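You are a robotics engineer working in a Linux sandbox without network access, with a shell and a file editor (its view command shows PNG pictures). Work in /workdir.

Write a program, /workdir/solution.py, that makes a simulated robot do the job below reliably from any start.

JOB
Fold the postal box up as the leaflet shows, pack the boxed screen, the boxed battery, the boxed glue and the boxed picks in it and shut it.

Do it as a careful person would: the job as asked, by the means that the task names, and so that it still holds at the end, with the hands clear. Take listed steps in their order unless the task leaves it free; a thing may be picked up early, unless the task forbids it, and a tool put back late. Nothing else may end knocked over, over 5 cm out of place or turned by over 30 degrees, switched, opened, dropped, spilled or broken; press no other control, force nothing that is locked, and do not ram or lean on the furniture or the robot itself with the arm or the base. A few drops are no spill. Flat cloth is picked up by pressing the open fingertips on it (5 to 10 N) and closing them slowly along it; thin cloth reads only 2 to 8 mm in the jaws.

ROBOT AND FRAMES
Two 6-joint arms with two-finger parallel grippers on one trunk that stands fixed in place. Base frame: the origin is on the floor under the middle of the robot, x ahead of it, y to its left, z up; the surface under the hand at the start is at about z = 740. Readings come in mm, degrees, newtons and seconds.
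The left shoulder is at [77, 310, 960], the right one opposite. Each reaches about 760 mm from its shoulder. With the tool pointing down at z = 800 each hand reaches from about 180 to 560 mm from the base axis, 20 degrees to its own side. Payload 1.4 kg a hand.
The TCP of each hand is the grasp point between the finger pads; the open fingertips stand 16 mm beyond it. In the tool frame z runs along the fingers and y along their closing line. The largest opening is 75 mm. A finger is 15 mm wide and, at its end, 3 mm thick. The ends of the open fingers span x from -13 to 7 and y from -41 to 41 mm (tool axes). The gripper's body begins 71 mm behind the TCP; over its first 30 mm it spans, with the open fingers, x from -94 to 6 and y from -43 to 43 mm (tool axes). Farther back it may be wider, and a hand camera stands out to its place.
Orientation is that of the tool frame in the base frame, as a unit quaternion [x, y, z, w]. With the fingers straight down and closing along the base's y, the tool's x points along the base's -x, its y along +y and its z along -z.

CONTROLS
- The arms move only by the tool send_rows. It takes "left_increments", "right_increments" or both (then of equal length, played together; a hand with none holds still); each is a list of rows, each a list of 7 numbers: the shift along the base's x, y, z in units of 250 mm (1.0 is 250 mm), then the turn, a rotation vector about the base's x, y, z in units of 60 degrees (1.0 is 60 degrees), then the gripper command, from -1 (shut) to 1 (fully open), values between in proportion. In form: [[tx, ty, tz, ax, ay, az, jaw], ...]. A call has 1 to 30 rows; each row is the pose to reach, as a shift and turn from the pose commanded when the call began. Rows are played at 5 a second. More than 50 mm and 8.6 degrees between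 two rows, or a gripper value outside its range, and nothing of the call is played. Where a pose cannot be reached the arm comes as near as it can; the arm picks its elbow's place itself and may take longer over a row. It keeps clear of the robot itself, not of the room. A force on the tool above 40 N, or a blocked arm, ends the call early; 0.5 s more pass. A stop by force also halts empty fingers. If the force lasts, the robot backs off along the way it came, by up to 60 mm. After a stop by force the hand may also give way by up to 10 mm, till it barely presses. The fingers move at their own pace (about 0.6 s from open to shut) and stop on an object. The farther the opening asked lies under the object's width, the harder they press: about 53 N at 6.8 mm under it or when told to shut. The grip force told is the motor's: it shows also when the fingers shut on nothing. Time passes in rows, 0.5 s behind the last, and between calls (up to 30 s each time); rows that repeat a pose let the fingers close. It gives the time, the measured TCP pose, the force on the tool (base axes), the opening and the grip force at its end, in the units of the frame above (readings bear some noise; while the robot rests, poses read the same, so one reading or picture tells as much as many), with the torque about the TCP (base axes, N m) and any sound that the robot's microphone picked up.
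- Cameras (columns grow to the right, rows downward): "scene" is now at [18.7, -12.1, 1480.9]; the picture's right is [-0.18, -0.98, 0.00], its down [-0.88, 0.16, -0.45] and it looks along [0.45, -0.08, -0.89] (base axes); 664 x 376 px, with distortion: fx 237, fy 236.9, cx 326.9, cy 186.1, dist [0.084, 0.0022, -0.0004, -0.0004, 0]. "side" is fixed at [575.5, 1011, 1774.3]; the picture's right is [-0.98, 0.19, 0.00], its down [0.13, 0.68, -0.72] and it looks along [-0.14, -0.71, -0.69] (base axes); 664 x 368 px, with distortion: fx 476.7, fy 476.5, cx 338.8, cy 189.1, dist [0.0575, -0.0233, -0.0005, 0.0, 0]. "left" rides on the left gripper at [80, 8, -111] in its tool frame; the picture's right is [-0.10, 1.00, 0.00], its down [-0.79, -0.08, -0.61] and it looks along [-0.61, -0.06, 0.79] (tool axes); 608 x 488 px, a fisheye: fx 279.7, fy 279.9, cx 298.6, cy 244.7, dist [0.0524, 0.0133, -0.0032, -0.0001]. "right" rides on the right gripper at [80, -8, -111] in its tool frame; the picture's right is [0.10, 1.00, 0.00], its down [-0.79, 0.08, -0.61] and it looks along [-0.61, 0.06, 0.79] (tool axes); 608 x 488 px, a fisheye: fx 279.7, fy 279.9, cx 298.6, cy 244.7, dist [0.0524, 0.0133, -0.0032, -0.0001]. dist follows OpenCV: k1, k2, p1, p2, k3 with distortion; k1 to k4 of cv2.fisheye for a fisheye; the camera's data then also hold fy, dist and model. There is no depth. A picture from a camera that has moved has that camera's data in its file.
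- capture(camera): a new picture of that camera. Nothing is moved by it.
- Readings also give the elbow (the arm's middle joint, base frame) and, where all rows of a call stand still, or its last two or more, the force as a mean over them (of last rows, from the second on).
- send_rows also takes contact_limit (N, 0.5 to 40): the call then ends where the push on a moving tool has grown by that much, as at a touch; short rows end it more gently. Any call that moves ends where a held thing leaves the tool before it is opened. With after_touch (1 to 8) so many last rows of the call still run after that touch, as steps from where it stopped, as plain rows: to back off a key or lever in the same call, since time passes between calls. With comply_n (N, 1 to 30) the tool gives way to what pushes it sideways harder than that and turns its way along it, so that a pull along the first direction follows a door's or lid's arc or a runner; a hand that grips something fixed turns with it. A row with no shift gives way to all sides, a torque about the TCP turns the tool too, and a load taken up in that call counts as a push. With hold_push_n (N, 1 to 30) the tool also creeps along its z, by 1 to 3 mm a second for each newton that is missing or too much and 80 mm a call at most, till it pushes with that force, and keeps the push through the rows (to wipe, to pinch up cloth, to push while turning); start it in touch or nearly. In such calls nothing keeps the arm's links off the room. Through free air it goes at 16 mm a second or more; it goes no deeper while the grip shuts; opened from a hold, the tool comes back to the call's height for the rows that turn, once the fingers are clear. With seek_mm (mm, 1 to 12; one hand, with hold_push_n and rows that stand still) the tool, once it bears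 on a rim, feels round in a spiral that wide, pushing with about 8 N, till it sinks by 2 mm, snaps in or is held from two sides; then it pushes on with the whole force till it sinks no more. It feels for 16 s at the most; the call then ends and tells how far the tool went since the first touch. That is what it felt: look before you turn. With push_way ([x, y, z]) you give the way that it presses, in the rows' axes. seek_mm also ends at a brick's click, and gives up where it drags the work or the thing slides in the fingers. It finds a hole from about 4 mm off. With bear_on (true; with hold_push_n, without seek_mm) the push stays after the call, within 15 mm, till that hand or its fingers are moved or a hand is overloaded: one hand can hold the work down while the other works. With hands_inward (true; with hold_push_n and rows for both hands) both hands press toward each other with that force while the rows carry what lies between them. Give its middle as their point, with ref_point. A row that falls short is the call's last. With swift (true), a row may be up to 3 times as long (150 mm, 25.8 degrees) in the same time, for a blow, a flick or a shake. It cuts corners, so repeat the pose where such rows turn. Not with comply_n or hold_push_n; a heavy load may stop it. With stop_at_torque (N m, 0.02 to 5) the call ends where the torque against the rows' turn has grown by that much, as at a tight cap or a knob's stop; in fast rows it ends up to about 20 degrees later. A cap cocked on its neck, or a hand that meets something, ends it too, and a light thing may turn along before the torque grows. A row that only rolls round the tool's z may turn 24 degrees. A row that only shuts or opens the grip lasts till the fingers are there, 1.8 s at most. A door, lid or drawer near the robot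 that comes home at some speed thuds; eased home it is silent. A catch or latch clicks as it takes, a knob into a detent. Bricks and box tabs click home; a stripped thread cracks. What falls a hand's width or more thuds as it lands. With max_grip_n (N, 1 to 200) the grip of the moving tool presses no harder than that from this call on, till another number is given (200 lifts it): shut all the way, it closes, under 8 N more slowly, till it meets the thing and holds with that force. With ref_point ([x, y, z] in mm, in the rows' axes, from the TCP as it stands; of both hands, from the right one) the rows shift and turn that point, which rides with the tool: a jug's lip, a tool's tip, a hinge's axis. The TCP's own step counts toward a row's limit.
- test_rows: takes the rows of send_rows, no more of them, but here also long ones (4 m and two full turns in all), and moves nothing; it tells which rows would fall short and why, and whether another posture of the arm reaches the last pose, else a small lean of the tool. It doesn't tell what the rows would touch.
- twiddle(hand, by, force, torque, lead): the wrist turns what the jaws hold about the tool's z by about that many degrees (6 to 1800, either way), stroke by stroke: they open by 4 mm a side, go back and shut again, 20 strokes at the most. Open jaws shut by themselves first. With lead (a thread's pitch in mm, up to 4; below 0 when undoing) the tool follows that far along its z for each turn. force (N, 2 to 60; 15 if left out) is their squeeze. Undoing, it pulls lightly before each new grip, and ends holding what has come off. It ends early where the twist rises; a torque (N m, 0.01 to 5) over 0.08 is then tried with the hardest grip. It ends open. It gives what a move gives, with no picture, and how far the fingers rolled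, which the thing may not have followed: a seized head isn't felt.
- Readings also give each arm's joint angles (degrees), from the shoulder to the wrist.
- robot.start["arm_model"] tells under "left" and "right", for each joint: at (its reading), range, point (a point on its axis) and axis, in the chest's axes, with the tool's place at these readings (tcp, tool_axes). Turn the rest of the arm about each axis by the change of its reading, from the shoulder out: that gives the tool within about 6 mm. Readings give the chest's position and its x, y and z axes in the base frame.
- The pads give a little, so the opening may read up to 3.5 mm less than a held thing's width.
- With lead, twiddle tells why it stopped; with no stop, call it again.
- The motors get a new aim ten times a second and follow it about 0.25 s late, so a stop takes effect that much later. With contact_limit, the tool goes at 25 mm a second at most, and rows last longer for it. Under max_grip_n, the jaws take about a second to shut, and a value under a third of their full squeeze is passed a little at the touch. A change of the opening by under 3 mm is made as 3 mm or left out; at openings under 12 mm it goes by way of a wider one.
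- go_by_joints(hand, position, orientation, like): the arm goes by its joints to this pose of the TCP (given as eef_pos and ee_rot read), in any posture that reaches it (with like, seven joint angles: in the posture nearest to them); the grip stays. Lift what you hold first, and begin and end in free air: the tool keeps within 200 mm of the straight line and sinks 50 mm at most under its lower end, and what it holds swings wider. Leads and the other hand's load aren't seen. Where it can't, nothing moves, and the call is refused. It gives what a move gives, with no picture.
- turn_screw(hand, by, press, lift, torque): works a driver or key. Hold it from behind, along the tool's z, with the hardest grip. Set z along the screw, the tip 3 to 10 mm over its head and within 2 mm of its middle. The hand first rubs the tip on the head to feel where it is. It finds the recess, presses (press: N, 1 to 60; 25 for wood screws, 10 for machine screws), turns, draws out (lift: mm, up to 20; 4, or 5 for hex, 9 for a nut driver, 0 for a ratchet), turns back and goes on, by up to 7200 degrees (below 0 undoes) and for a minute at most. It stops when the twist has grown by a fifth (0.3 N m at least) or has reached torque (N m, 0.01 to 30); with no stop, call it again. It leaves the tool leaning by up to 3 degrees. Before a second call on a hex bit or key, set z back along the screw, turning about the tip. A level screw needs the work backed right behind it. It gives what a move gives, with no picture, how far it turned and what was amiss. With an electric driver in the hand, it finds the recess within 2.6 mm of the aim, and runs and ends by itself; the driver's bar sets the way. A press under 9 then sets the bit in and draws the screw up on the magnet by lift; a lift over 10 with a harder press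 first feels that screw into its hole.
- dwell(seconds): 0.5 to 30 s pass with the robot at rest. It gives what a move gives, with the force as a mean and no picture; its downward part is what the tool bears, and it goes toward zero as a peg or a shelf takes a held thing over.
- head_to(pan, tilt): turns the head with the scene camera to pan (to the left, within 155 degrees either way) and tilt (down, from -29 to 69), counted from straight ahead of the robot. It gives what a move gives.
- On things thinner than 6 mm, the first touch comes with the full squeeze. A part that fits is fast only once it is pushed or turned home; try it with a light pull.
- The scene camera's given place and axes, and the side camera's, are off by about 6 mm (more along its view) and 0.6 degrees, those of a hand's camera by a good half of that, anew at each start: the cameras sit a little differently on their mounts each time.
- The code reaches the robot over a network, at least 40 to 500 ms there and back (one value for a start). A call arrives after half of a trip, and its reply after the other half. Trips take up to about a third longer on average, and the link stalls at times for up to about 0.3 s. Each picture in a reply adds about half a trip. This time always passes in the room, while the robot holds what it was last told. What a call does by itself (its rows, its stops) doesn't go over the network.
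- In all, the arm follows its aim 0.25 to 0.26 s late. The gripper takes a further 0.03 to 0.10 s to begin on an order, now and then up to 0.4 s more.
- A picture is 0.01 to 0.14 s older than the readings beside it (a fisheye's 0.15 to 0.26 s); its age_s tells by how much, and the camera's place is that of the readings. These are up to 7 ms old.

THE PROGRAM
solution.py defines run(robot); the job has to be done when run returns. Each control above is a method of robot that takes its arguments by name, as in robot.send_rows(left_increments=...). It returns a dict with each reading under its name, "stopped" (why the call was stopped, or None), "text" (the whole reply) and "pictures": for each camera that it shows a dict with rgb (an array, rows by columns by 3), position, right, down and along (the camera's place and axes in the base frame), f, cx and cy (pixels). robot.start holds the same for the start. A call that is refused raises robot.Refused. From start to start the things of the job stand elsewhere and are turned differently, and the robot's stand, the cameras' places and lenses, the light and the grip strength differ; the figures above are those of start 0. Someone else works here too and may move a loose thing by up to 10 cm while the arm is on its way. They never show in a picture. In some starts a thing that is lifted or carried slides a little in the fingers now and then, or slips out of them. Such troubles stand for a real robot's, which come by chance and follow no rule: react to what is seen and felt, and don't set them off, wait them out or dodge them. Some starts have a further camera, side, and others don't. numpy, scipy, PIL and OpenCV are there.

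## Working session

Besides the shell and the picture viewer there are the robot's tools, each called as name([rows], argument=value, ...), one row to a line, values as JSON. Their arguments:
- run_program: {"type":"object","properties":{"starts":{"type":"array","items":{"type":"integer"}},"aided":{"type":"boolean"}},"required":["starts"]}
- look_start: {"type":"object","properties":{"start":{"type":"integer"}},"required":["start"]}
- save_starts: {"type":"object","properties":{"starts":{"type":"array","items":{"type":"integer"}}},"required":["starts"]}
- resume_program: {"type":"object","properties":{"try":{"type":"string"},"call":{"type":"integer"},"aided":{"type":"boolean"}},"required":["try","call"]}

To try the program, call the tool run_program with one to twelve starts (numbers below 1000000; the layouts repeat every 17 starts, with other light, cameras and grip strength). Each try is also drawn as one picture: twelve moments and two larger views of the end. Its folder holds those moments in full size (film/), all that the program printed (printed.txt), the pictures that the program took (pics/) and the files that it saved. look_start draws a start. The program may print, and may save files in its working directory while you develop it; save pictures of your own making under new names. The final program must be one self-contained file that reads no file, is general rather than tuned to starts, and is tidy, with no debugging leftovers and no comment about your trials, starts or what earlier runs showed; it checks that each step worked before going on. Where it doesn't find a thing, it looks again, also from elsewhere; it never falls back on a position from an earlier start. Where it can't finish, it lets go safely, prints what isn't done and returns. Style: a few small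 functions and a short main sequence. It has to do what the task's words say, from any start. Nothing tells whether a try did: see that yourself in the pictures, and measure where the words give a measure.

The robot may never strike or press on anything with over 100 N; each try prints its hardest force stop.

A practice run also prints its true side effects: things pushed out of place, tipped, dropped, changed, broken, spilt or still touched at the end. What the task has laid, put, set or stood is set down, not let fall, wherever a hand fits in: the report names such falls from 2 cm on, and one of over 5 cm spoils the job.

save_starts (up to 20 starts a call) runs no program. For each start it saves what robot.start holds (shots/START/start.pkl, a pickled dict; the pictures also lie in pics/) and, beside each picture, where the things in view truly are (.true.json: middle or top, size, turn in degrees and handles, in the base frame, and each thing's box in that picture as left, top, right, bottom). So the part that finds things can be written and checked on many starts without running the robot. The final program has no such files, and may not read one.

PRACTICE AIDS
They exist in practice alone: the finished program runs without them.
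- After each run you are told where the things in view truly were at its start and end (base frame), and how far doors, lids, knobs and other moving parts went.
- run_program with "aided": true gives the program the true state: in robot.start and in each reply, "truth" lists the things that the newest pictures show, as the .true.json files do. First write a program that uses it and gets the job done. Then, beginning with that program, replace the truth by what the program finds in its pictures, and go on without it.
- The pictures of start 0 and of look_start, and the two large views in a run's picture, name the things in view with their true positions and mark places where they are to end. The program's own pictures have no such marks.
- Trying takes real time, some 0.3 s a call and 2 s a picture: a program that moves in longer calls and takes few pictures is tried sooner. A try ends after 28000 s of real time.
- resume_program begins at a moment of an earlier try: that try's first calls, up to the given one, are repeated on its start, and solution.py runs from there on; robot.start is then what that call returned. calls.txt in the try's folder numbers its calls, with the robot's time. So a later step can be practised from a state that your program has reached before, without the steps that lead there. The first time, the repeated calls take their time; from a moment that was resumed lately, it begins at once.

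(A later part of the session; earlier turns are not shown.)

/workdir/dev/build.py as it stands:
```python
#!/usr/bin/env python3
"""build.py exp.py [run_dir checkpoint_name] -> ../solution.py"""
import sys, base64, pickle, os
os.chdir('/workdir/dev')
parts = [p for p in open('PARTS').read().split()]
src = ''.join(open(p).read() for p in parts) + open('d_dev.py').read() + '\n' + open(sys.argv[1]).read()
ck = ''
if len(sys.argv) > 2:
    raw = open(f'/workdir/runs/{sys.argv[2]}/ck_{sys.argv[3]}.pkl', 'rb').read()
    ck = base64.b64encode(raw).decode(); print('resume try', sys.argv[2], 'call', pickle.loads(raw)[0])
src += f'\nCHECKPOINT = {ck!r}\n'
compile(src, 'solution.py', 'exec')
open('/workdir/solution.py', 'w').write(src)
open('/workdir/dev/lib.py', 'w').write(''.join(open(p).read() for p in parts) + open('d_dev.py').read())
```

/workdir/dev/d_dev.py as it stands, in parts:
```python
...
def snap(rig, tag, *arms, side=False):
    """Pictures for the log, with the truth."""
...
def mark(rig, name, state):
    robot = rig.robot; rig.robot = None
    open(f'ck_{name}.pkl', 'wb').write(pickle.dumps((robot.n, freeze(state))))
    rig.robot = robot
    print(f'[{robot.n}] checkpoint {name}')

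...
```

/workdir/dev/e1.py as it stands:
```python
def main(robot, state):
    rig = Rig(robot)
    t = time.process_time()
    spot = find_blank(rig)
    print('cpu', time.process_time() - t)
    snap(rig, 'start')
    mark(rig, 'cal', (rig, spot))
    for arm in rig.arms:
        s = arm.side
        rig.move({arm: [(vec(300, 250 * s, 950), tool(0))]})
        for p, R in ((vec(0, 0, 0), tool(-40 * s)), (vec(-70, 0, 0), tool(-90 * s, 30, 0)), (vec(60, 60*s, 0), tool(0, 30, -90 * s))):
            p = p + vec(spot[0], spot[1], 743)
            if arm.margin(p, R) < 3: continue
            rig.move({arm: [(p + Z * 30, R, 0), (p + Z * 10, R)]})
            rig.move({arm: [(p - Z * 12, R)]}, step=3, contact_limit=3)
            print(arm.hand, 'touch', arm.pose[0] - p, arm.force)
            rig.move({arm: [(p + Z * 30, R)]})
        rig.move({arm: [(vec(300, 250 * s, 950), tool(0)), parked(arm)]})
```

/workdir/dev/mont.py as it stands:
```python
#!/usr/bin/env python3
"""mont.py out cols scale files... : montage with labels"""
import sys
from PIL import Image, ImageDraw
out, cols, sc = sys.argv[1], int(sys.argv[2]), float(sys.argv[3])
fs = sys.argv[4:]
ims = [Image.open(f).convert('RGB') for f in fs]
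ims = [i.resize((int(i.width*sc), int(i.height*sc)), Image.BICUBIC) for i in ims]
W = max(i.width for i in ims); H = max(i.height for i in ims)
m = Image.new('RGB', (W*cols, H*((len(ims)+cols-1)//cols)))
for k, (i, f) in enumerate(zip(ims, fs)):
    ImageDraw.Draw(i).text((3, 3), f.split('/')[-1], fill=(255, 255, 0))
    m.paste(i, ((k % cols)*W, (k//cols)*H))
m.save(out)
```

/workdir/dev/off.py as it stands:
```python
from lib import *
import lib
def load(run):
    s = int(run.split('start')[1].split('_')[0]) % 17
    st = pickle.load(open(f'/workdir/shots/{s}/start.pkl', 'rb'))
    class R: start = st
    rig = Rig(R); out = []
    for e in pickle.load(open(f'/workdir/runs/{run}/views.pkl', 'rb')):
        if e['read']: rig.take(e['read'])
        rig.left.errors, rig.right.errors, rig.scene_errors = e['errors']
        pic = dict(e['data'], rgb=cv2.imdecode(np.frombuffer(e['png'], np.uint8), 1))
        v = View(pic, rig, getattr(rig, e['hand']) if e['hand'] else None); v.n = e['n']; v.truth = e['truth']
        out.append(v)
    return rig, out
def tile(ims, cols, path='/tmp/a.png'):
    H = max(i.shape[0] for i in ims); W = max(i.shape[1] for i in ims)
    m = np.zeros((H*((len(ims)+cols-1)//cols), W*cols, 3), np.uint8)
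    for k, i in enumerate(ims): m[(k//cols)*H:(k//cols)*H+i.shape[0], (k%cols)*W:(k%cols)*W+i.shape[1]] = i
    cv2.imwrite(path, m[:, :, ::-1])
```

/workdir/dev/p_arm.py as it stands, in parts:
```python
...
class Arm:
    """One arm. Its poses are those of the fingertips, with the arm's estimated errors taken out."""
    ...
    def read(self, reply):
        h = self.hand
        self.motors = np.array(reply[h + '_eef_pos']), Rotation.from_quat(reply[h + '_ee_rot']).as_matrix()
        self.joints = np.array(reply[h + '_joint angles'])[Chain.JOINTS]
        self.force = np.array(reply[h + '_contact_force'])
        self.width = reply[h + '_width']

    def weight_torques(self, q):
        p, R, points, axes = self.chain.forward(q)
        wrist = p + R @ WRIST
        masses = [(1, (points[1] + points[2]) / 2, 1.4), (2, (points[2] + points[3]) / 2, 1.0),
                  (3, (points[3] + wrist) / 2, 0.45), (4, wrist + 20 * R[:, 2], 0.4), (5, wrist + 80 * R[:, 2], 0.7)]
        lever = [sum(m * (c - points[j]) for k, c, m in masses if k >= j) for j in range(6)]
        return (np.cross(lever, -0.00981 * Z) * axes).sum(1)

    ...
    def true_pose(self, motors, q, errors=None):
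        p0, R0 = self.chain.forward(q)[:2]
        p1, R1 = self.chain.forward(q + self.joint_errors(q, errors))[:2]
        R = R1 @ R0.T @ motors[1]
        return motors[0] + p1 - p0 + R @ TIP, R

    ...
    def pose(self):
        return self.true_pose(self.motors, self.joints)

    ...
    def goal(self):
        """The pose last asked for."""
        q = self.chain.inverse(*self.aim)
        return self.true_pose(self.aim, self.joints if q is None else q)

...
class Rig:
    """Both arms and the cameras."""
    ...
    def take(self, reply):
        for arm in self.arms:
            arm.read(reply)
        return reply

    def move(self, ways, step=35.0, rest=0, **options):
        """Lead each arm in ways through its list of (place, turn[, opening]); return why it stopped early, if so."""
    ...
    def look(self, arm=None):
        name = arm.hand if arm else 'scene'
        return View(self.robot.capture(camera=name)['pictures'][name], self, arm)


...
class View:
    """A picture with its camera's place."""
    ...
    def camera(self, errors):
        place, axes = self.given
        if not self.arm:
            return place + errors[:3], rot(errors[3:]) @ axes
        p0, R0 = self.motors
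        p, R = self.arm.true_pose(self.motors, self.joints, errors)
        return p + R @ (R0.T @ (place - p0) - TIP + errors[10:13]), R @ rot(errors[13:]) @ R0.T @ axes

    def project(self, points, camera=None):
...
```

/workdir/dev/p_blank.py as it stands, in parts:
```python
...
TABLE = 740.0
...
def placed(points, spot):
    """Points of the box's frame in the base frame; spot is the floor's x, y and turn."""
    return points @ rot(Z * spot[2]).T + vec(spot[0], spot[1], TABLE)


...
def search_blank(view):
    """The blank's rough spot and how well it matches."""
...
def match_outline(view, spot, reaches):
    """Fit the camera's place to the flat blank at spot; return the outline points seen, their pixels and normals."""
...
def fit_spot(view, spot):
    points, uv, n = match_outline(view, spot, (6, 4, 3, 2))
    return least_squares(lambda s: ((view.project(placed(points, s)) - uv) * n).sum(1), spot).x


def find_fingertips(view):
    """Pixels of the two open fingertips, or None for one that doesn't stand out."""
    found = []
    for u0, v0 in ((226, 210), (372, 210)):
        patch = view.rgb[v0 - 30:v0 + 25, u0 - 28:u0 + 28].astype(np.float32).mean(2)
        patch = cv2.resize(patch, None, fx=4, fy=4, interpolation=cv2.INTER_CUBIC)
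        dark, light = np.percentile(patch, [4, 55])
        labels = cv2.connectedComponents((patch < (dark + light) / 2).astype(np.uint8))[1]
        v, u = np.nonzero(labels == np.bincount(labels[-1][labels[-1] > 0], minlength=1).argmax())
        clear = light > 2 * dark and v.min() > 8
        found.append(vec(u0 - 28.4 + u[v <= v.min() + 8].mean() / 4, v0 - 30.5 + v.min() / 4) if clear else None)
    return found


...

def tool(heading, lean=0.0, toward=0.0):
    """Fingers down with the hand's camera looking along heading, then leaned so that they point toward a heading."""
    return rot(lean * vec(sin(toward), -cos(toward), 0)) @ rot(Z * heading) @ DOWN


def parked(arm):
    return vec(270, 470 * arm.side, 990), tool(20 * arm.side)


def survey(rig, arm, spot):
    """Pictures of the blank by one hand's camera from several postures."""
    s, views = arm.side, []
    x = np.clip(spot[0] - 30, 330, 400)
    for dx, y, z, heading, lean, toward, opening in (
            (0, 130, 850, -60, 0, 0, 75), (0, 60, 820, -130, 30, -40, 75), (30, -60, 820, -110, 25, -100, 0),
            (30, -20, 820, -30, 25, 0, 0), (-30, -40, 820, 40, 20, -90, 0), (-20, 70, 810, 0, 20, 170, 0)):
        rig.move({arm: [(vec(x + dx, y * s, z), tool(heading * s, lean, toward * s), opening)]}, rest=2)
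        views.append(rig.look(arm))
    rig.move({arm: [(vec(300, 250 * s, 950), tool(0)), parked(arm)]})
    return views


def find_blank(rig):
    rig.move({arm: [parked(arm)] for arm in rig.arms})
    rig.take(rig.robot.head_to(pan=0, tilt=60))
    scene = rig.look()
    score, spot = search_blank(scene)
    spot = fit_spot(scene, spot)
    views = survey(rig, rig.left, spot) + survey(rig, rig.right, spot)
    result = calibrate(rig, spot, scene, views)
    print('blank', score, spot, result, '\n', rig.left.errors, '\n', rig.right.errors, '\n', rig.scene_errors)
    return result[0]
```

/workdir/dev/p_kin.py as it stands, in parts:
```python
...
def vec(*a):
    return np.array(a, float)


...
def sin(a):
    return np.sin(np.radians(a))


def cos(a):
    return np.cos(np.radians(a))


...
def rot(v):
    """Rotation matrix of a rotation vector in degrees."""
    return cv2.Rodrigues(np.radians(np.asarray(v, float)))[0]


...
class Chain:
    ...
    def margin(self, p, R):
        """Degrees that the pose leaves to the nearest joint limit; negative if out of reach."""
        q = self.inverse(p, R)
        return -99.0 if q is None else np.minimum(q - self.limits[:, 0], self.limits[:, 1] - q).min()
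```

View /tmp/a.png

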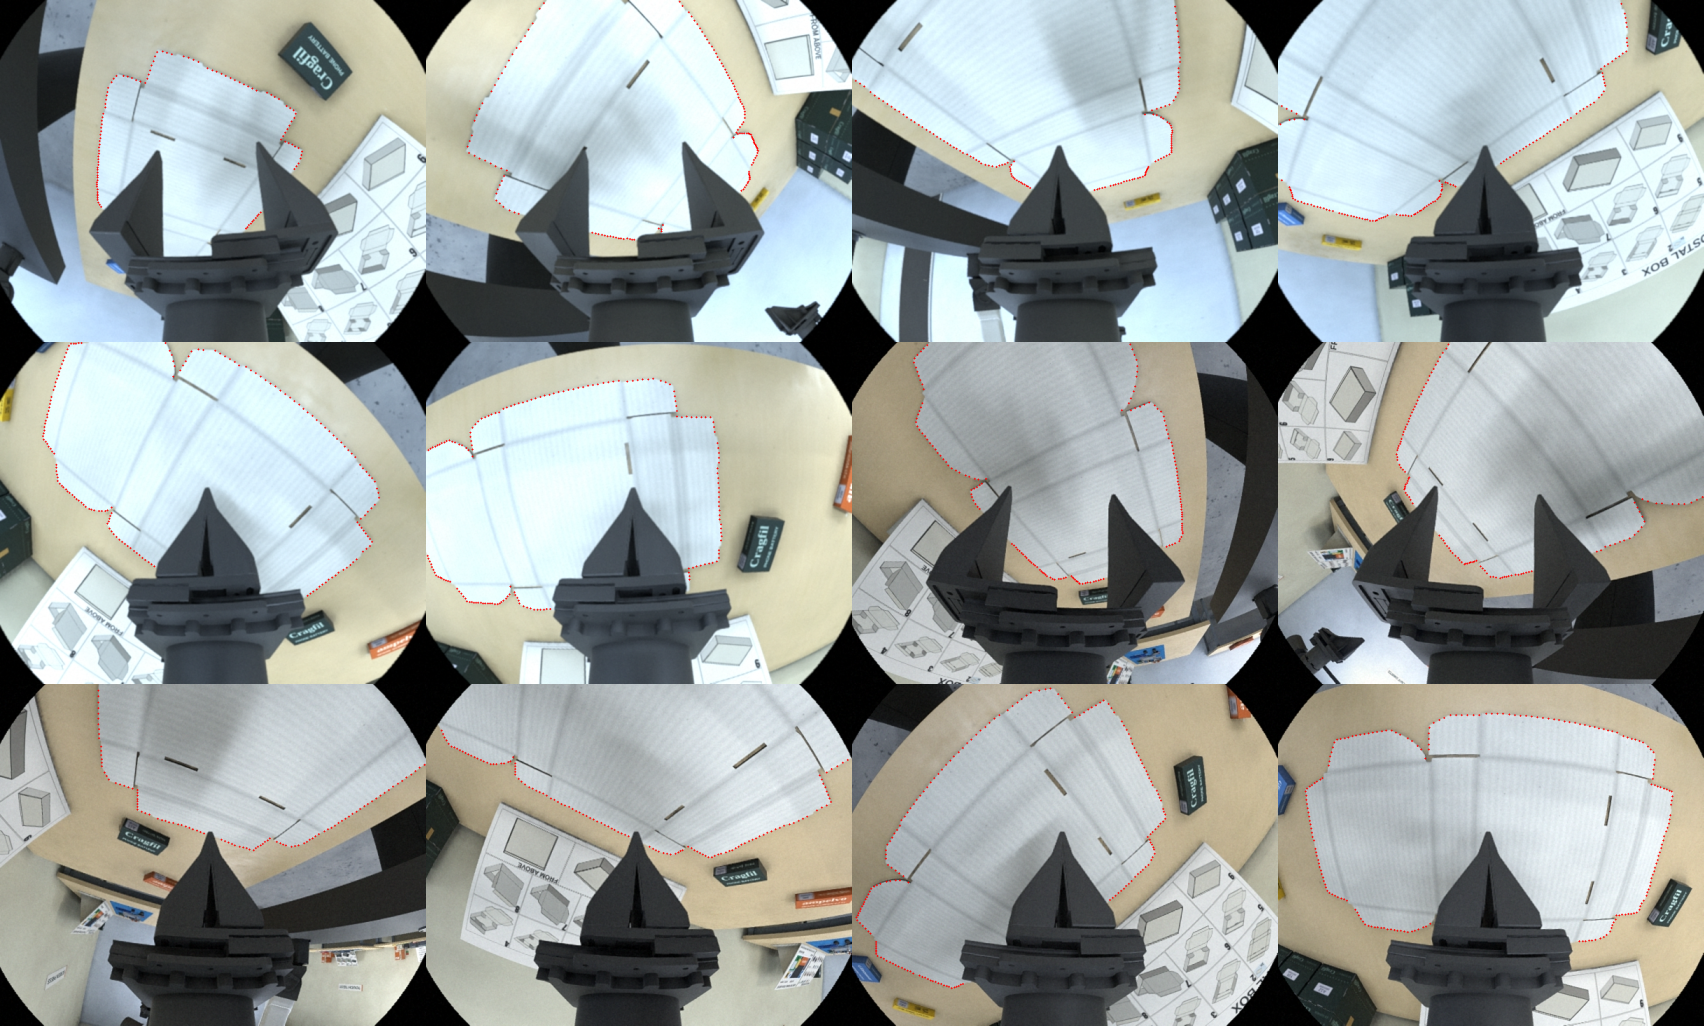

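```bash
cd /workdir/dev; cat > errm2.py <<'EOF'
from off import *
import matplotlib
EOF
python3 -c "import matplotlib" 2>&1 | tail -1
cat > errm2.py <<'EOF'
from off import *
np.set_printoptions(precision=2)
rows=[]
for run, B0 in (('003_start3', (392.3,3,-178)), ('003_start2', (372,58,-169))):
  st, log = pickle.load(open(f'../runs/{run}/log.pkl','rb'))
  class R: start=st
  rig=Rig(R); spot=vec(*B0)
  for arm in rig.arms:
    V=[]
    for e in log:
        if e['cam']!=arm.hand: continue
        rig.take(e['read']); v=View(e['pic'],rig,arm); V.append((v,*match_outline(v,spot,(26,16,8,4,3))))
    def cam(v,dq,m):
        e=np.r_[dq,0,0,0,0,m]; return v.camera(e)
    def miss(s,c): v,p,uv,n=s; return ((v.project(placed(p,spot),c)-uv)*n).sum(1)
    f=lambda x: np.r_[np.concatenate([miss(s,s[0].camera(x))[::4] for s in V]),(x-Arm.PRIOR)/Arm.SPREAD*2]
    x=least_squares(f,Arm.PRIOR).x
    D=np.array([least_squares(lambda d: miss(s,cam(s[0],d,x[10:])),x[:6]).x for s in V])
    Q=np.array([s[0].joints for s in V]); T=np.array([arm.weight_torques(q) for q in Q]); dQ=np.sign(np.diff(Q,axis=0,prepend=Q[:1]))
    print(run,arm.hand,x)
    tip=[arm.true_pose(s[0].motors,s[0].joints,np.r_[d,np.zeros(10)])[0]-arm.true_pose(s[0].motors,s[0].joints,x)[0] for s,d in zip(V,D)]
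    print('  tip residual std',np.std(tip,0))
    for j in range(6):
        out=f'  j{j+1} std {D[:,j].std():.2f} '
        for name,A in (('q',[Q[:,j]/57.3]),('tau',[T[:,j]]),('sgn',[np.tanh(T[:,j]/0.03)]),('dir',[dQ[:,j]]),('sin',[sin(Q[:,j]),cos(Q[:,j])]),('all',[Q[:,j]/57.3,T[:,j],np.tanh(T[:,j]/0.03),dQ[:,j]])):
            A=np.array([np.ones(len(D))]+A).T; c=np.linalg.lstsq(A,D[:,j],rcond=1e-3)[0]; out+=f'| {name} {c[1:]} {np.std(A@c-D[:,j]):.2f} '
        print(out)
EOF
python3 errm2.py
```

```text
ModuleNotFoundError: No module named 'matplotlib'
003_start3 left [-1.88  2.5  -3.15  4.26 -0.34 -1.7  -0.04  0.11  0.93 -0.11 -1.74  0.64 -3.17  0.    0.28  0.01]
  tip residual std [1.34 2.8  1.77]
  j1 std 0.34 | q [-1.15] 0.26 | tau [0.] 0.34 | sgn [0.] 0.34 | dir [-0.21] 0.27 | sin [-2.72 -1.58] 0.24 | all [-0.83  0.    0.   -0.11] 0.24 
  j2 std 1.03 | q [2.24] 0.84 | tau [0.32] 0.86 | sgn [1.53] 1.03 | dir [0.36] 0.97 | sin [-3.48 -7.82] 0.78 | all [ 5.06 -0.41  1.71 -0.05] 0.83 
  j3 std 2.31 | q [3.7] 1.67 | tau [-0.41] 2.31 | sgn [-2.28] 2.31 | dir [1.03] 2.08 | sin [ 7.34 -2.93] 1.55 | all [ 4.3   1.81 -9.58  0.05] 1.56 
  j4 std 1.44 | q [2.51] 1.23 | tau [-1.85] 1.34 | sgn [-0.3] 1.41 | dir [0.46] 1.37 | sin [-1.61 -4.99] 1.20 | all [ 2.77 -0.98  0.57  0.06] 1.19 
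  j5 std 0.39 | q [-0.38] 0.37 | tau [0.64] 0.37 | sgn [0.14] 0.37 | dir [-0.07] 0.38 | sin [0.4  0.42] 0.37 | all [-5.28 -9.09  0.19  0.02] 0.36 
  j6 std 0.45 | q [-0.02] 0.45 | tau [0.] 0.45 | sgn [-20.67] 0.42 | dir [-0.18] 0.42 | sin [0.49 0.55] 0.44 | all [  0.22  -0.68 -22.68  -0.29] 0.36 
003_start3 right [-0.27 -1.58  1.2  -1.83 -0.12  1.14  0.09  0.03  0.41  0.12 -1.17 -0.04  1.25  0.09 -0.21  0.03]
  tip residual std [0.81 0.57 1.08]
  j1 std 0.15 | q [-0.03] 0.15 | tau [0.] 0.15 | sgn [0.] 0.15 | dir [-0.] 0.15 | sin [1.44 1.69] 0.14 | all [-0.03  0.    0.   -0.  ] 0.15 
  j2 std 0.37 | q [-0.15] 0.37 | tau [0.01] 0.37 | sgn [-0.44] 0.37 | dir [-0.01] 0.37 | sin [2.46 3.07] 0.34 | all [-3.42  0.46 -1.57  0.07] 0.31 
  j3 std 0.60 | q [-1.2] 0.42 | tau [-0.2] 0.59 | sgn [0.91] 0.60 | dir [-0.15] 0.58 | sin [-1.96  1.15] 0.40 | all [-1.95 -0.93  4.65  0.21] 0.26 
  j4 std 0.56 | q [-1.22] 0.36 | tau [1.03] 0.40 | sgn [0.38] 0.43 | dir [-0.3] 0.48 | sin [0.37 2.46] 0.32 | all [-1.38 -0.25  0.14  0.08] 0.35 
  j5 std 0.19 | q [-0.4] 0.15 | tau [0.7] 0.15 | sgn [0.11] 0.16 | dir [-0.07] 0.17 | sin [1.29 0.37] 0.12 | all [-1.06 -1.31  0.03 -0.  ] 0.14 
  j6 std 0.35 | q [0.07] 0.34 | tau [0.] 0.35 | sgn [-122.15] 0.29 | dir [-0.01] 0.35 | sin [ 0.07 -0.32] 0.32 | all [   0.09   -3.92 -130.69   -0.11] 0.27 
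003_start2 left [-0.55 -0.19 -0.   -0.2  -0.94 -0.61  0.02  0.06  0.55  0.26 -1.9  -1.92 -1.3  -0.01  0.15  0.07]
  tip residual std [0.62 0.82 0.6 ]
  j1 std 0.14 | q [-0.01] 0.14 | tau [0.] 0.14 | sgn [0.] 0.14 | dir [-0.02] 0.14 | sin [0.3  0.42] 0.14 | all [ 0.07  0.    0.   -0.03] 0.14 
  j2 std 0.26 | q [-0.15] 0.26 | tau [-0.02] 0.26 | sgn [-0.06] 0.26 | dir [-0.03] 0.26 | sin [0.91 1.61] 0.25 | all [-0.07 -0.01  0.02  0.  ] 0.26 
  j3 std 0.46 | q [-0.35] 0.43 | tau [0.35] 0.43 | sgn [0.23] 0.46 | dir [-0.1] 0.45 | sin [-1.    0.39] 0.42 | all [-0.27  0.26 -0.14 -0.  ] 0.42 
  j4 std 0.34 | q [-0.56] 0.28 | tau [0.5] 0.29 | sgn [0.21] 0.28 | dir [-0.21] 0.27 | sin [0.22 1.03] 0.27 | all [-0.45 -0.59  0.19 -0.13] 0.24 
  j5 std 0.16 | q [-0.32] 0.13 | tau [0.54] 0.13 | sgn [0.09] 0.13 | dir [-0.07] 0.14 | sin [0.3  0.38] 0.13 | all [-0.99 -1.51  0.05 -0.04] 0.12 
  j6 std 0.15 | q [-0.04] 0.15 | tau [-0.] 0.15 | sgn [11.18] 0.14 | dir [-0.07] 0.14 | sin [-0.06  0.17] 0.13 | all [ 0.02  0.35 11.79 -0.08] 0.12 
003_start2 right [-0.2  -1.15  0.75 -0.57  0.29  2.62  0.07  0.06  0.46  0.34  1.3   1.92 -1.75  0.19  0.01  0.01]
  tip residual std [0.95 2.98 2.32]
  j1 std 0.43 | q [-0.5] 0.42 | tau [0.] 0.43 | sgn [0.] 0.43 | dir [-0.06] 0.42 | sin [2.97 3.89] 0.42 | all [-0.46  0.    0.   -0.01] 0.42 
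  j2 std 0.71 | q [0.51] 0.70 | tau [0.04] 0.71 | sgn [-0.41] 0.71 | dir [-0.1] 0.71 | sin [-4.07 -6.01] 0.68 | all [ 4.27 -0.49  0.53 -0.22] 0.65 
  j3 std 2.15 | q [0.1] 2.15 | tau [0.79] 2.12 | sgn [0.98] 2.15 | dir [-0.51] 2.09 | sin [ 5.86 -0.24] 2.10 | all [ 1.46  1.07 -2.69 -0.65] 2.02 
  j4 std 2.29 | q [0.8] 2.27 | tau [-0.79] 2.27 | sgn [-0.07] 2.29 | dir [0.39] 2.26 | sin [ 0.94 -0.29] 2.27 | all [ 0.47 -1.2   0.59  0.27] 2.22 
  j5 std 0.64 | q [-0.31] 0.64 | tau [0.56] 0.64 | sgn [0.15] 0.63 | dir [-0.19] 0.62 | sin [-1.24  0.28] 0.64 | all [-3.39 -7.35  0.21 -0.24] 0.60 
  j6 std 0.35 | q [-0.08] 0.34 | tau [0.] 0.35 | sgn [-19.58] 0.34 | dir [-0.04] 0.34 | sin [-0.1  -0.06] 0.34 | all [ -0.09  -0.64 -21.34   0.04] 0.34 
```

```bash
cd /workdir/dev; python3 - <<'EOF'
s=open('p_blank.py').read()
a=s.index('def find_fingertips'); b=s.index('def tool(')
s=s[:a]+'''def find_fingertips(views):
    """Pixels of the two fingertips in pictures that one camera took with its fingers open."""
    grey = np.max([v.rgb.astype(np.float32).mean(2) for v in views], 0)
    found = []
    for u0, v0 in ((226, 210), (372, 210)):
        patch = cv2.resize(grey[v0 - 30:v0 + 25, u0 - 28:u0 + 28], None, fx=4, fy=4, interpolation=cv2.INTER_CUBIC)
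        labels = cv2.connectedComponents((patch < np.percentile(patch, [4, 55]).mean()).astype(np.uint8))[1]
        v, u = np.nonzero(labels == np.bincount(labels[-1][labels[-1] > 0], minlength=1).argmax())
        found.append((u0 - 28.4 + u[v <= v.min() + 8].mean() / 4, v0 - 30.5 + v.min() / 4))
    return np.array(found)


def calibrate(rig, spot, views):
    """Fit the errors of both arms and of the scene camera, and the blank's spot, to pictures of the blank."""
    opened = [[v for v in views if v.arm is arm and v.width > 70] for arm in rig.arms]
    tips = [(vs[0], find_fingertips(vs)) for vs in opened]
    x = prior = np.r_[Arm.PRIOR, Arm.PRIOR, np.zeros(6), spot]
    spread = np.r_[Arm.SPREAD, Arm.SPREAD, [7.0] * 3, [0.6] * 3, 30, 30, 10]
    share = {rig.left: slice(0, 16), rig.right: slice(16, 32), None: slice(32, 38)}

    def edge_misses(x, view, points, uv, n):
        return ((view.project(placed(points, x[38:]), view.camera(x[share[view.arm]])) - uv) * n).sum(1)

    def misses(x):
        out = [(x - prior) / spread]
        out += [edge_misses(x, *s) * w * np.sqrt((10 if s[0].arm else 60) / len(s[1])) for s, w in zip(seen, trust)]
        for v, uv in tips:
            p, R = v.arm.true_pose(v.motors, v.joints, x[share[v.arm]])
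            ends = p + np.array([[5.5, -38.8, 0], [5.5, 38.8, 0]]) @ R.T
            out.append((v.project(ends, v.camera(x[share[v.arm]])) - uv).ravel() / 0.7)
        return np.concatenate(out)

    for reaches in ((26, 16, 8, 4, 3), (8, 4, 3), (4, 3)):
        seen = [(v, *match_outline(v, x[38:], reaches if v.arm else (5, 3, 2))) for v in views]
        seen = [s for s in seen if len(s[1]) > 50]
        trust = np.ones(len(seen))
        for _ in range(3):
            x = least_squares(misses, x, x_scale=spread, max_nfev=4).x
            scatter = np.array([np.sqrt(np.mean(edge_misses(x, *s) ** 2)) for s in seen])
            trust = 1 / np.sqrt(1 + (scatter / 1.5) ** 4)
        rig.left.errors, rig.right.errors, rig.scene_errors = x[:16], x[16:32], x[32:38]
        for v in views:
            v.place, v.axes = v.camera(x[share[v.arm]])
    return x[38:], scatter


'''+s[b:]
a=s.index('def survey(')
s=s[:a]+'''def survey(rig, arm, spot):
    """Pictures of the blank by one hand's camera from several postures."""
    s, views = arm.side, []
    x = np.clip(spot[0] - 30, 330, 400)
    for dx, y, z, heading, lean, toward, opening in (
            (-80, 230, 900, -50, 10, -50, 75), (0, 60, 850, -130, 30, -40, 75), (60, -60, 840, -140, 15, -60, 75),
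            (70, -40, 830, -30, 15, -20, 0), (-30, -60, 820, 40, 20, -90, 0), (-20, 60, 820, 0, 20, 170, 0),
            (-110, 60, 830, 0, 20, 0, 0), (90, 170, 840, -110, 20, -110, 75)):
        rig.move({arm: [(vec(x + dx, y * s, z), tool(heading * s, lean, toward * s), opening)]}, rest=2)
        views.append(rig.look(arm))
    rig.move({arm: [(vec(300, 300 * s, 950), tool(0)), parked(arm)]})
    return views


def find_blank(rig):
    rig.move({arm: [parked(arm)] for arm in rig.arms})
    rig.take(rig.robot.head_to(pan=0, tilt=60))
    scene = rig.look()
    score, spot = search_blank(scene)
    spot = fit_spot(scene, spot)
    views = [scene] + survey(rig, rig.left, spot) + survey(rig, rig.right, spot)
    result = calibrate(rig, spot, views)
    print('blank', score, spot, result, '\\n', rig.left.errors, '\\n', rig.right.errors, '\\n', rig.scene_errors)
    return result[0]
'''
open('p_blank.py','w').write(s)
EOF
python3 build.py e1.py; python3 - <<'EOF'
from off import *
rig, vs = load('005_start3')
for x in (330,400):
  for arm in rig.arms[:1]:
    s=arm.side
    print([round(arm.margin(vec(x + dx, y * s, z), tool(heading * s, lean, toward * s))) for dx, y, z, heading, lean, toward, opening in (
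            (-80, 230, 900, -50, 10, -50, 75), (0, 60, 850, -130, 30, -40, 75), (60, -60, 840, -140, 15, -60, 75),
            (70, -40, 830, -30, 15, -20, 0), (-30, -60, 820, 40, 20, -90, 0), (-20, 60, 820, 0, 20, 170, 0),
            (-110, 60, 830, 0, 20, 0, 0), (90, 170, 840, -110, 20, -110, 75))])
t=time.time(); print(calibrate(rig, vec(405.3,9.8,-177.8), vs[:13]), time.time()-t)
EOF
```

```text
[37, 39, 31, 40, 30, 17, 47, 26]
[38, 31, 25, 25, 37, 0, 56, 23]
(array([ 381.4,   12.5, -176. ]), array([0.3, 1. , 0.9, 0.6, 0.6, 0.7, 0.8, 1.2, 0.7, 0.7, 0.4, 0.5, 1. ])) 11.159847736358643
```

```bash
cd /workdir/dev; sed -i 's/(-20, 60, 820, 0, 20, 170, 0)/(-30, 70, 820, -10, 12, 170, 0)/' p_blank.py
cat > e2.py <<'EOF'
def touch(rig, arm, p, R, push=2.0):
    rig.move({arm: [(p + Z * 25, R), (p + Z * 7, R)]})
    rig.move({arm: [(p - Z * 10, R)]}, step=2.5, contact_limit=3.5)
    print(arm.hand, 'touch', arm.pose[0] - p, arm.force)
    q = arm.pose[0]
    rig.move({arm: [(vec(p[0], p[1], q[2] - push / 1.4), R)]})
    return q[2]

def main(robot, state):
    rig = Rig(robot)
    spot = find_blank(rig)
    L, Rr = rig.arms
    B = lambda *p: placed(vec(*p), spot)
    Rh = tool(60, 20, 110)
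    Rl = tool(-90, 45, 0)
    rig.move({L: [(vec(270, 250, 900), tool(-45), 0), (B(165, -30, 50), Rl)], Rr: [(vec(330, -250, 900), tool(45), 0), (B(-40, 40, 50), Rh)]})
    touch(rig, Rr, B(-40, 40, 3), Rh, 12)
    z = touch(rig, L, B(158, -30, 0), Rl, 2) - TABLE
    mark(rig, 'ready', (rig, spot, z))
    for u, h in ((152, z - 1.5), (148, z - 1.5), (144, z - 1.5), (140, z + 2), (135, z + 8), (125, 22), (105, 35)):
        rig.move({L: [(B(u, -30, h), Rl)]}, step=4)
        print(u, h, L.pose[0] - L.goal[0], L.force, Rr.force)
        snap(rig, 'lift', L)
    for u, h in ((101, 35), (90, 34), (80, 29), (72, 21)):
        rig.move({L: [(B(u, -30, h), Rl)]}, step=8)
        print(u, h, L.pose[0] - L.goal[0], L.force, Rr.force)
        snap(rig, 'in', L)
        rig.move({L: [(B(101, -30, 38), Rl), (B(150, -30, 38), Rl)]}, step=10)
        snap(rig, 'out', L)
    for t in (2, 10, 30):
        robot.dwell(seconds=t); snap(rig, 'wait', L)
    snap(rig, 'end', None, side=True)
EOF
python3 build.py e2.py
```

```text
(no output)
```

run_program(starts=[3], aided=true)

```text
start 3: the program ran to its end; ended at 204 s after 82 calls; force stops 0; side effects: none; picture: runs/006_start3/film.png
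truly, at the start (base frame, mm): postal box middle [392.0, 3.0, 741.0], turned -178.0 degrees; boxed screen middle [368.0, 476.0, 749.0], turned -108.0 degrees; postal box inside top [392.0, 1.0, 743.0], turned -178.0 degrees; boxed battery middle [463.0, 255.0, 749.0], turned -101.0 degrees; boxed glue middle [468.0, -470.0, 750.0], turned 94.0 degrees; boxed picks middle [319.0, -384.0, 748.0], turned 47.0 degrees; postal box right back ear middle [270.0, -106.0, 741.0], turned to 0.0 degrees (shut 90.0, open 0.0); postal box right lid wing middle [283.0, -210.0, 741.0], turned to 0.0 degrees (shut 90.0, open 0.0); postal box back wall middle [395.0, -103.0, 741.0], turned to -0.0 degrees (shut 90.0, open 0.0); postal box lid middle [399.0, -203.0, 741.0], turned to 0.0 degrees (shut 90.0, open 0.0); postal box right side middle [266.0, -1.0, 741.0], turned to 0.0 degrees (shut 90.0, open 0.0); postal box lid flap middle [402.0, -299.0, 741.0], turned to 0.0 degrees (shut 90.0, open 0.0); postal box left lid wing middle [514.0, -202.0, 741.0], turned to 0.0 degrees (shut 90.0, open 0.0); postal box left back ear middle [521.0, -98.0, 741.0], turned to 0.0 degrees (shut 90.0, open 0.0); postal box right front ear middle [262.0, 106.0, 741.0], turned to -0.0 degrees (shut 90.0, open 0.0); postal box left side middle [517.0, 7.0, 741.0], turned to 0.0 degrees (shut 90.0, open 0.0)
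truly, at the end (base frame, mm): postal box middle [392.0, 3.0, 741.0], turned -178.0 degrees; boxed screen middle [368.0, 476.0, 749.0], turned -108.0 degrees; postal box inside top [392.0, 1.0, 743.0], turned -178.0 degrees; boxed battery middle [463.0, 255.0, 749.0], turned -101.0 degrees; boxed glue middle [468.0, -470.0, 750.0], turned 94.0 degrees; boxed picks middle [319.0, -384.0, 748.0], turned 47.0 degrees; postal box back wall middle [395.0, -103.0, 741.0], turned to -0.0 degrees (shut 90.0, open 0.0); postal box left back ear middle [521.0, -98.0, 741.0], turned to 0.0 degrees (shut 90.0, open 0.0); postal box lid middle [399.0, -203.0, 741.0], turned to 0.0 degrees (shut 90.0, open 0.0); postal box right front ear middle [262.0, 106.0, 741.0], turned to -0.0 degrees (shut 90.0, open 0.0); postal box right back ear middle [270.0, -106.0, 741.0], turned to 0.0 degrees (shut 90.0, open 0.0); postal box left side middle [517.0, 7.0, 741.0], turned to 0.0 degrees (shut 90.0, open 0.0); postal box right side middle [266.0, -1.0, 741.0], turned to 0.0 degrees (shut 90.0, open 0.0); postal box left lid wing middle [514.0, -202.0, 741.0], turned to 0.0 degrees (shut 90.0, open 0.0); postal box right lid wing middle [283.0, -210.0, 741.0], turned to 0.0 degrees (shut 90.0, open 0.0); postal box front wall middle [388.0, 109.0, 741.0], turned to -0.0 degrees (shut 90.0, open 0.0)
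truly, parts that move: postal box right back ear turns from 90 (shut) to 0 (open) degrees: 0 at the start, 0 to 0 on the way, 0 at the end; postal box right lid wing turns from 90 (shut) to 0 (open) degrees: 0 at the start, 0 to 0 on the way, 0 at the end; postal box back wall turns from 90 (shut) to 0 (open) degrees: -0 at the start, -0 to -0 on the way, -0 at the end; postal box lid turns from 90 (shut) to 0 (open) degrees: 0 at the start, 0 to 0 on the way, 0 at the end; postal box right side turns from 90 (shut) to 0 (open) degrees: 0 at the start, 0 to 0 on the way, 0 at the end; postal box lid flap turns from 90 (shut) to 0 (open) degrees: 0 at the start, 0 to 0 on the way, 0 at the end; postal box left lid wing turns from 90 (shut) to 0 (open) degrees: 0 at the start, 0 to 0 on the way, 0 at the end; postal box left back ear turns from 90 (shut) to 0 (open) degrees: 0 at the start, 0 to 0 on the way, 0 at the end
```

```bash
cd /workdir/runs; cat $(ls -d * | tail -1)/log.txt | grep -v 'force on the tool changed'
```

```text
blank 0.85212064 [ 405.5    9.8 -177.9] (array([ 382. ,   13.3, -176.1]), array([0.3, 0.9, 0.9, 1.1, 1.4, 0.8, 0.6, 1.3, 0.9, 0.9, 0.9, 1. , 1.1, 1. , 0.9, 1.6, 0.9])) 
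 [-2.5 -0.5  0.8  3.2 -1.  -0.9  0.1  0.1  0.5  0.5 -0.4  0.7 -3.8 -0.2  0.1 -0. ] 
 [ 1.6 -1.6  1.1 -1.9 -0.2  1.   0.1  0.1  0.5  0.6 -0.9 -0.1  1.6  0.1 -0.2  0.1] 
 [-10.1  -0.7  -4.5  -0.4   0.7   1.4]
right touch [-21.4 -51.5  16.2] [ 0.1 -0.9  0.6]
left touch [ 8.4 54.1 72.7] [-0.3 -0.4  0.4]
[44] checkpoint ready
152 71.22506966088542 [ 7.2 54.2 82.8] [-1.  -0.1 -0.8] [-0.4  0.3 -0.7]
[46] lift: box [392.0, 3.0, 741.0] -178 tilt 0 B=-0 EBl=0 EBr=0 EFr=-0 F=-0 L=0 Sl=0 Sr=0 Wl=0 Wr=0
148 71.22506966088542 [ 8.5 54.9 82.8] [-0.8  1.2 -0.1] [-0.1 -0.4  0. ]
[48] lift: box [392.0, 3.0, 741.0] -178 tilt 0 B=-0 EBl=0 EBr=0 EFr=-0 F=-0 L=0 Sl=0 Sr=0 Wl=0 Wr=0
144 71.22506966088542 [ 8.4 54.7 83.6] [ 0.3  1.  -0.2] [0.9 0.1 0.1]
[50] lift: box [392.0, 3.0, 741.0] -178 tilt 0 B=-0 EBl=0 EBr=0 EFr=-0 F=-0 L=0 Sl=0 Sr=0 Wl=0 Wr=0
140 74.72506966088542 [ 9.4 53.1 83.5] [-1.   0.8  0.6] [0.8 0.1 0.1]
[52] lift: box [392.0, 3.0, 741.0] -178 tilt 0 B=-0 EBl=0 EBr=0 EFr=-0 F=-0 L=0 Sl=0 Sr=0 Wl=0 Wr=0
135 80.72506966088542 [ 9.6 52.8 82.4] [ 0.4 -0.2 -0.6] [ 0.7  0.6 -1.3]
[54] lift: box [392.0, 3.0, 741.0] -178 tilt 0 B=-0 EBl=0 EBr=0 EFr=-0 F=-0 L=0 Sl=0 Sr=0 Wl=0 Wr=0
125 22 [ 8.2 54.  84.4] [-0.8 -0.9 -0.1] [-0.5 -0.1  0.3]
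[56] lift: box [392.0, 3.0, 741.0] -178 tilt 0 B=-0 EBl=0 EBr=0 EFr=-0 F=-0 L=0 Sl=0 Sr=0 T=-0 Wl=0
105 35 [ 8.6 54.1 82.5] [ 0.  -0.2 -1. ] [-0.8 -0.2 -0.7]
[58] lift: box [392.0, 3.0, 741.0] -178 tilt 0 B=-0 EBl=0 EBr=0 EFr=-0 F=-0 L=0 Sl=0 Sr=0 T=-0 Wl=0
101 35 [ 8.4 54.2 83.5] [ 0.6 -1.2  0.5] [ 0.4 -0.7 -0.4]
[60] in: box [392.0, 3.0, 741.0] -178 tilt 0 B=-0 EBl=0 EBr=0 EFr=-0 F=-0 L=0 Sl=0 Sr=0 T=-0 Wl=0
[62] out: box [392.0, 3.0, 741.0] -178 tilt 0 B=-0 EBl=0 EBr=0 EFr=-0 F=-0 L=0 Sl=0 Sr=0 Wl=0 Wr=0
90 34 [ 8.3 54.4 84.2] [-0.9  1.6 -0.2] [ 1.1 -0.5  0.6]
[64] in: box [392.0, 3.0, 741.0] -178 tilt 0 B=-0 EBl=0 EBr=0 EFr=-0 F=-0 L=0 Sl=0 Sr=0 T=-0 Wl=0
[66] out: box [392.0, 3.0, 741.0] -178 tilt 0 B=-0 EBl=0 EBr=0 EFr=-0 F=-0 L=0 Sl=0 Sr=0 Wl=0 Wr=0
80 29 [ 8.4 54.4 84. ] [ 0.   1.6 -0.1] [ 0.2  0.1 -0.9]
[68] in: box [392.0, 3.0, 741.0] -178 tilt 0 B=-0 EBl=0 EBr=0 EFr=-0 F=-0 L=0 Sl=0 Sr=0 T=-0 Wl=0
[70] out: box [392.0, 3.0, 741.0] -178 tilt 0 B=-0 EBl=0 EBr=0 EFr=-0 F=-0 L=0 Sl=0 Sr=0 Wl=0 Wr=0
72 21 [ 7.2 53.5 84.2] [-1.  -0.1  1.4] [-0.3 -0.1 -0.1]
[72] in: box [392.0, 3.0, 741.0] -178 tilt 0 B=-0 EBl=0 EBr=0 EFr=-0 F=-0 I=0 L=0 Sl=0 Sr=0 T=-0
[74] out: box [392.0, 3.0, 741.0] -178 tilt 0 B=-0 EBl=0 EBr=0 EFr=-0 F=-0 L=0 Sl=0 Sr=0 Wl=0 Wr=0
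[76] wait: box [392.0, 3.0, 741.0] -178 tilt 0 B=-0 EBl=0 EBr=0 EFr=-0 F=-0 L=0 Sl=0 Sr=0 Wl=0 Wr=0
[78] wait: box [392.0, 3.0, 741.0] -178 tilt 0 B=-0 EBl=0 EBr=0 EFr=-0 F=-0 L=0 Sl=0 Sr=0 Wl=0 Wr=0
[80] wait: box [392.0, 3.0, 741.0] -178 tilt 0 B=-0 EBl=0 EBr=0 EFr=-0 F=-0 L=0 Sl=0 Sr=0 Wl=0 Wr=0
[82] end: box [392.0, 3.0, 741.0] -178 tilt 0 B=-0 EBl=0 EBr=0 EFr=-0 F=-0 L=0 Sl=0 Sr=0 Wl=0 Wr=0
```

```bash
cd /workdir/dev; cat > errm3.py <<'EOF'
from off import *
np.set_printoptions(precision=2)
for run, B0, more in (('003_start3', (392.3,3,-178), ['005_start3','006_start3']), ('003_start2', (372,58,-169), [])):
  st, log = pickle.load(open(f'../runs/{run}/log.pkl','rb'))
  class R: start=st
  rig=Rig(R); spot=vec(*B0)
  for arm in rig.arms:
    vs=[]
    for e in log:
        if e['cam']!=arm.hand: continue
        rig.take(e['read']); vs.append(View(e['pic'],rig,arm))
    for m in more:
        for v in load(m)[1][:17]:
            if v.arm and v.arm.hand==arm.hand: v.arm=arm; v.place,v.axes=v.camera(Arm.PRIOR); vs.append(v)
    def cam(v,x):
        dq=(v.joints-vec(40*arm.side*-1*-1,40,90,45,90,0))/57.3
        e=x[:16].copy(); e[:6]+=x[21:27]*dq
        p,R=v.camera(e); b=arm.chain.points[0]; T=rot([x[19],x[20],0])
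        return b+T@(p-b)+x[16:19], T@R
    def miss(s,x): v,p,uv,n=s; return ((v.project(placed(p,spot),cam(v,x))-uv)*n).sum(1)
    P=np.r_[Arm.PRIOR,np.zeros(11)]; S=np.r_[Arm.SPREAD,[10]*3,1,1,[1]*6]
    x=P.copy()
    for reaches in ((26,16,8,4,3),(6,4,3)):
        V=[(v,*match_outline(v,spot,reaches)) for v in vs]; V=[(s[0],s[1][::3],s[2][::3],s[3][::3]) for s in V]
        x=least_squares(lambda x: np.r_[np.concatenate([miss(s,x) for s in V]),(x-P)/S*2],x,loss='soft_l1',max_nfev=6).x
        for v in vs: v.place,v.axes=cam(v,x)
    print(run,arm.hand,len(V))
    for name,use in (('plain',np.r_[:16]),('shift',np.r_[:19]),('shift+tilt',np.r_[:21]),('gain',np.r_[:16,21:27]),('all',np.r_[:27])):
        def full(y): x=P.copy(); x[use]=y; return x
        r=least_squares(lambda y: np.r_[np.concatenate([miss(s,full(y)) for s in V]),(full(y)-P)/S*2],P[use],max_nfev=6)
        print('  ',name,'%.2f'%np.std(r.fun),r.x[:10],r.x[16:])
EOF
python3 errm3.py; cd ../runs/006_start3; python3 ../../dev/mont.py /tmp/a.png 2 1 $(ls pics/*side.png | tail -1) $(ls pics/*scene.png | tail -1)
```

```text
003_start3 left 36
   plain 2.27 [-1.88  2.88 -3.16  4.45 -0.52 -1.79 -0.06  0.04  1.17 -0.32] []
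   shift 1.24 [-0.92  0.67 -0.89  3.87 -0.8  -1.17  0.01  0.08  0.85  0.52] [13.61  1.32  0.43]
   shift+tilt 0.92 [-0.65  2.01 -0.94  3.77 -1.18 -0.96 -0.02  0.06  0.77  0.92] [13.01  2.36 -0.18 -0.   -1.42]
   gain 2.05 [-1.78  1.68 -4.27  5.01 -0.44 -1.7   0.13  0.1   0.41  0.52] [-0.88 -1.3   0.19 -0.58  0.52 -0.06]
   all 0.86 [-0.55  1.35 -1.51  4.06 -1.25 -0.79  0.06  0.05  0.61  0.45] [12.52  4.13 -0.22  0.16 -1.29 -0.45 -0.6   0.1  -0.12 -0.3  -0.12]
003_start3 right 36
   plain 1.03 [-0.24 -1.35  1.17 -1.88 -0.15  1.18  0.07  0.03  0.44  0.22] []
   shift 1.03 [-0.29 -1.4   1.3  -1.99 -0.13  1.13  0.08  0.04  0.46  0.3 ] [0.08 0.78 0.69]
   shift+tilt 0.68 [-0.24 -0.76  1.04 -2.02 -0.54  1.27  0.05  0.04  0.42  0.47] [-2.34  0.36 -0.05 -0.44 -0.9 ]
   gain 1.00 [-0.24 -1.91  0.63 -1.5  -0.14  1.17  0.13  0.09  0.39  0.44] [ 0.01  0.24  0.44  0.04 -0.03  0.02]
   all 0.67 [-0.16 -0.99  0.58 -1.7  -0.52  1.28  0.09  0.06  0.41  0.44] [-2.67 -0.26 -0.48 -0.36 -0.96 -0.03  0.06  0.26  0.04 -0.13 -0.01]
003_start2 left 22
   plain 0.90 [-0.62 -0.16  0.03 -0.17 -1.02 -0.62  0.01  0.05  0.57  0.35] []
   shift 0.88 [-0.47 -0.45  0.27 -0.2  -1.07 -0.5   0.02  0.05  0.52  0.38] [ 1.44  0.66 -0.68]
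   shift+tilt 0.82 [-0.51 -0.91  0.5  -0.22 -1.21 -0.51  0.03  0.04  0.49  0.33] [ 0.92 -0.37 -1.02  0.41 -0.11]
   gain 0.84 [-0.61 -1.1  -0.17  0.13 -1.01 -0.64  0.11  0.06  0.31  0.43] [ 0.23 -0.5   0.06 -0.33  0.06 -0.02]
   all 0.78 [-0.52 -1.14  0.26  0.11 -1.14 -0.54  0.09  0.05  0.34  0.44] [ 0.95 -0.62 -1.71  0.06 -0.41  0.38 -0.22  0.07 -0.25 -0.06 -0.03]
003_start2 right 22
   plain 1.16 [-0.18 -1.47  1.09 -0.7   0.33  2.61  0.08  0.04  0.55  0.36] []
   shift 1.06 [ 0.12 -1.07  1.41 -1.2   0.12  2.82  0.06  0.05  0.49  0.59] [ 3.06 -2.05  3.35]
   shift+tilt 0.73 [ 0.17 -0.6   1.08 -1.11 -0.37  2.98  0.04  0.08  0.52  0.62] [ 0.56 -2.91  0.3  -0.37 -1.05]
   gain 1.09 [-0.52 -1.37  0.51 -0.29  0.36  2.56  0.06  0.11  0.7   0.43] [ 0.25  0.93  0.5   0.18 -0.11 -0.11]
   all 0.70 [ 0.36 -0.43  0.59 -0.91 -0.32  2.97  0.05  0.1   0.66  0.41] [ 0.08 -3.89  1.67 -0.24 -1.11 -0.08  0.1   0.24  0.1  -0.46 -0.07]
```

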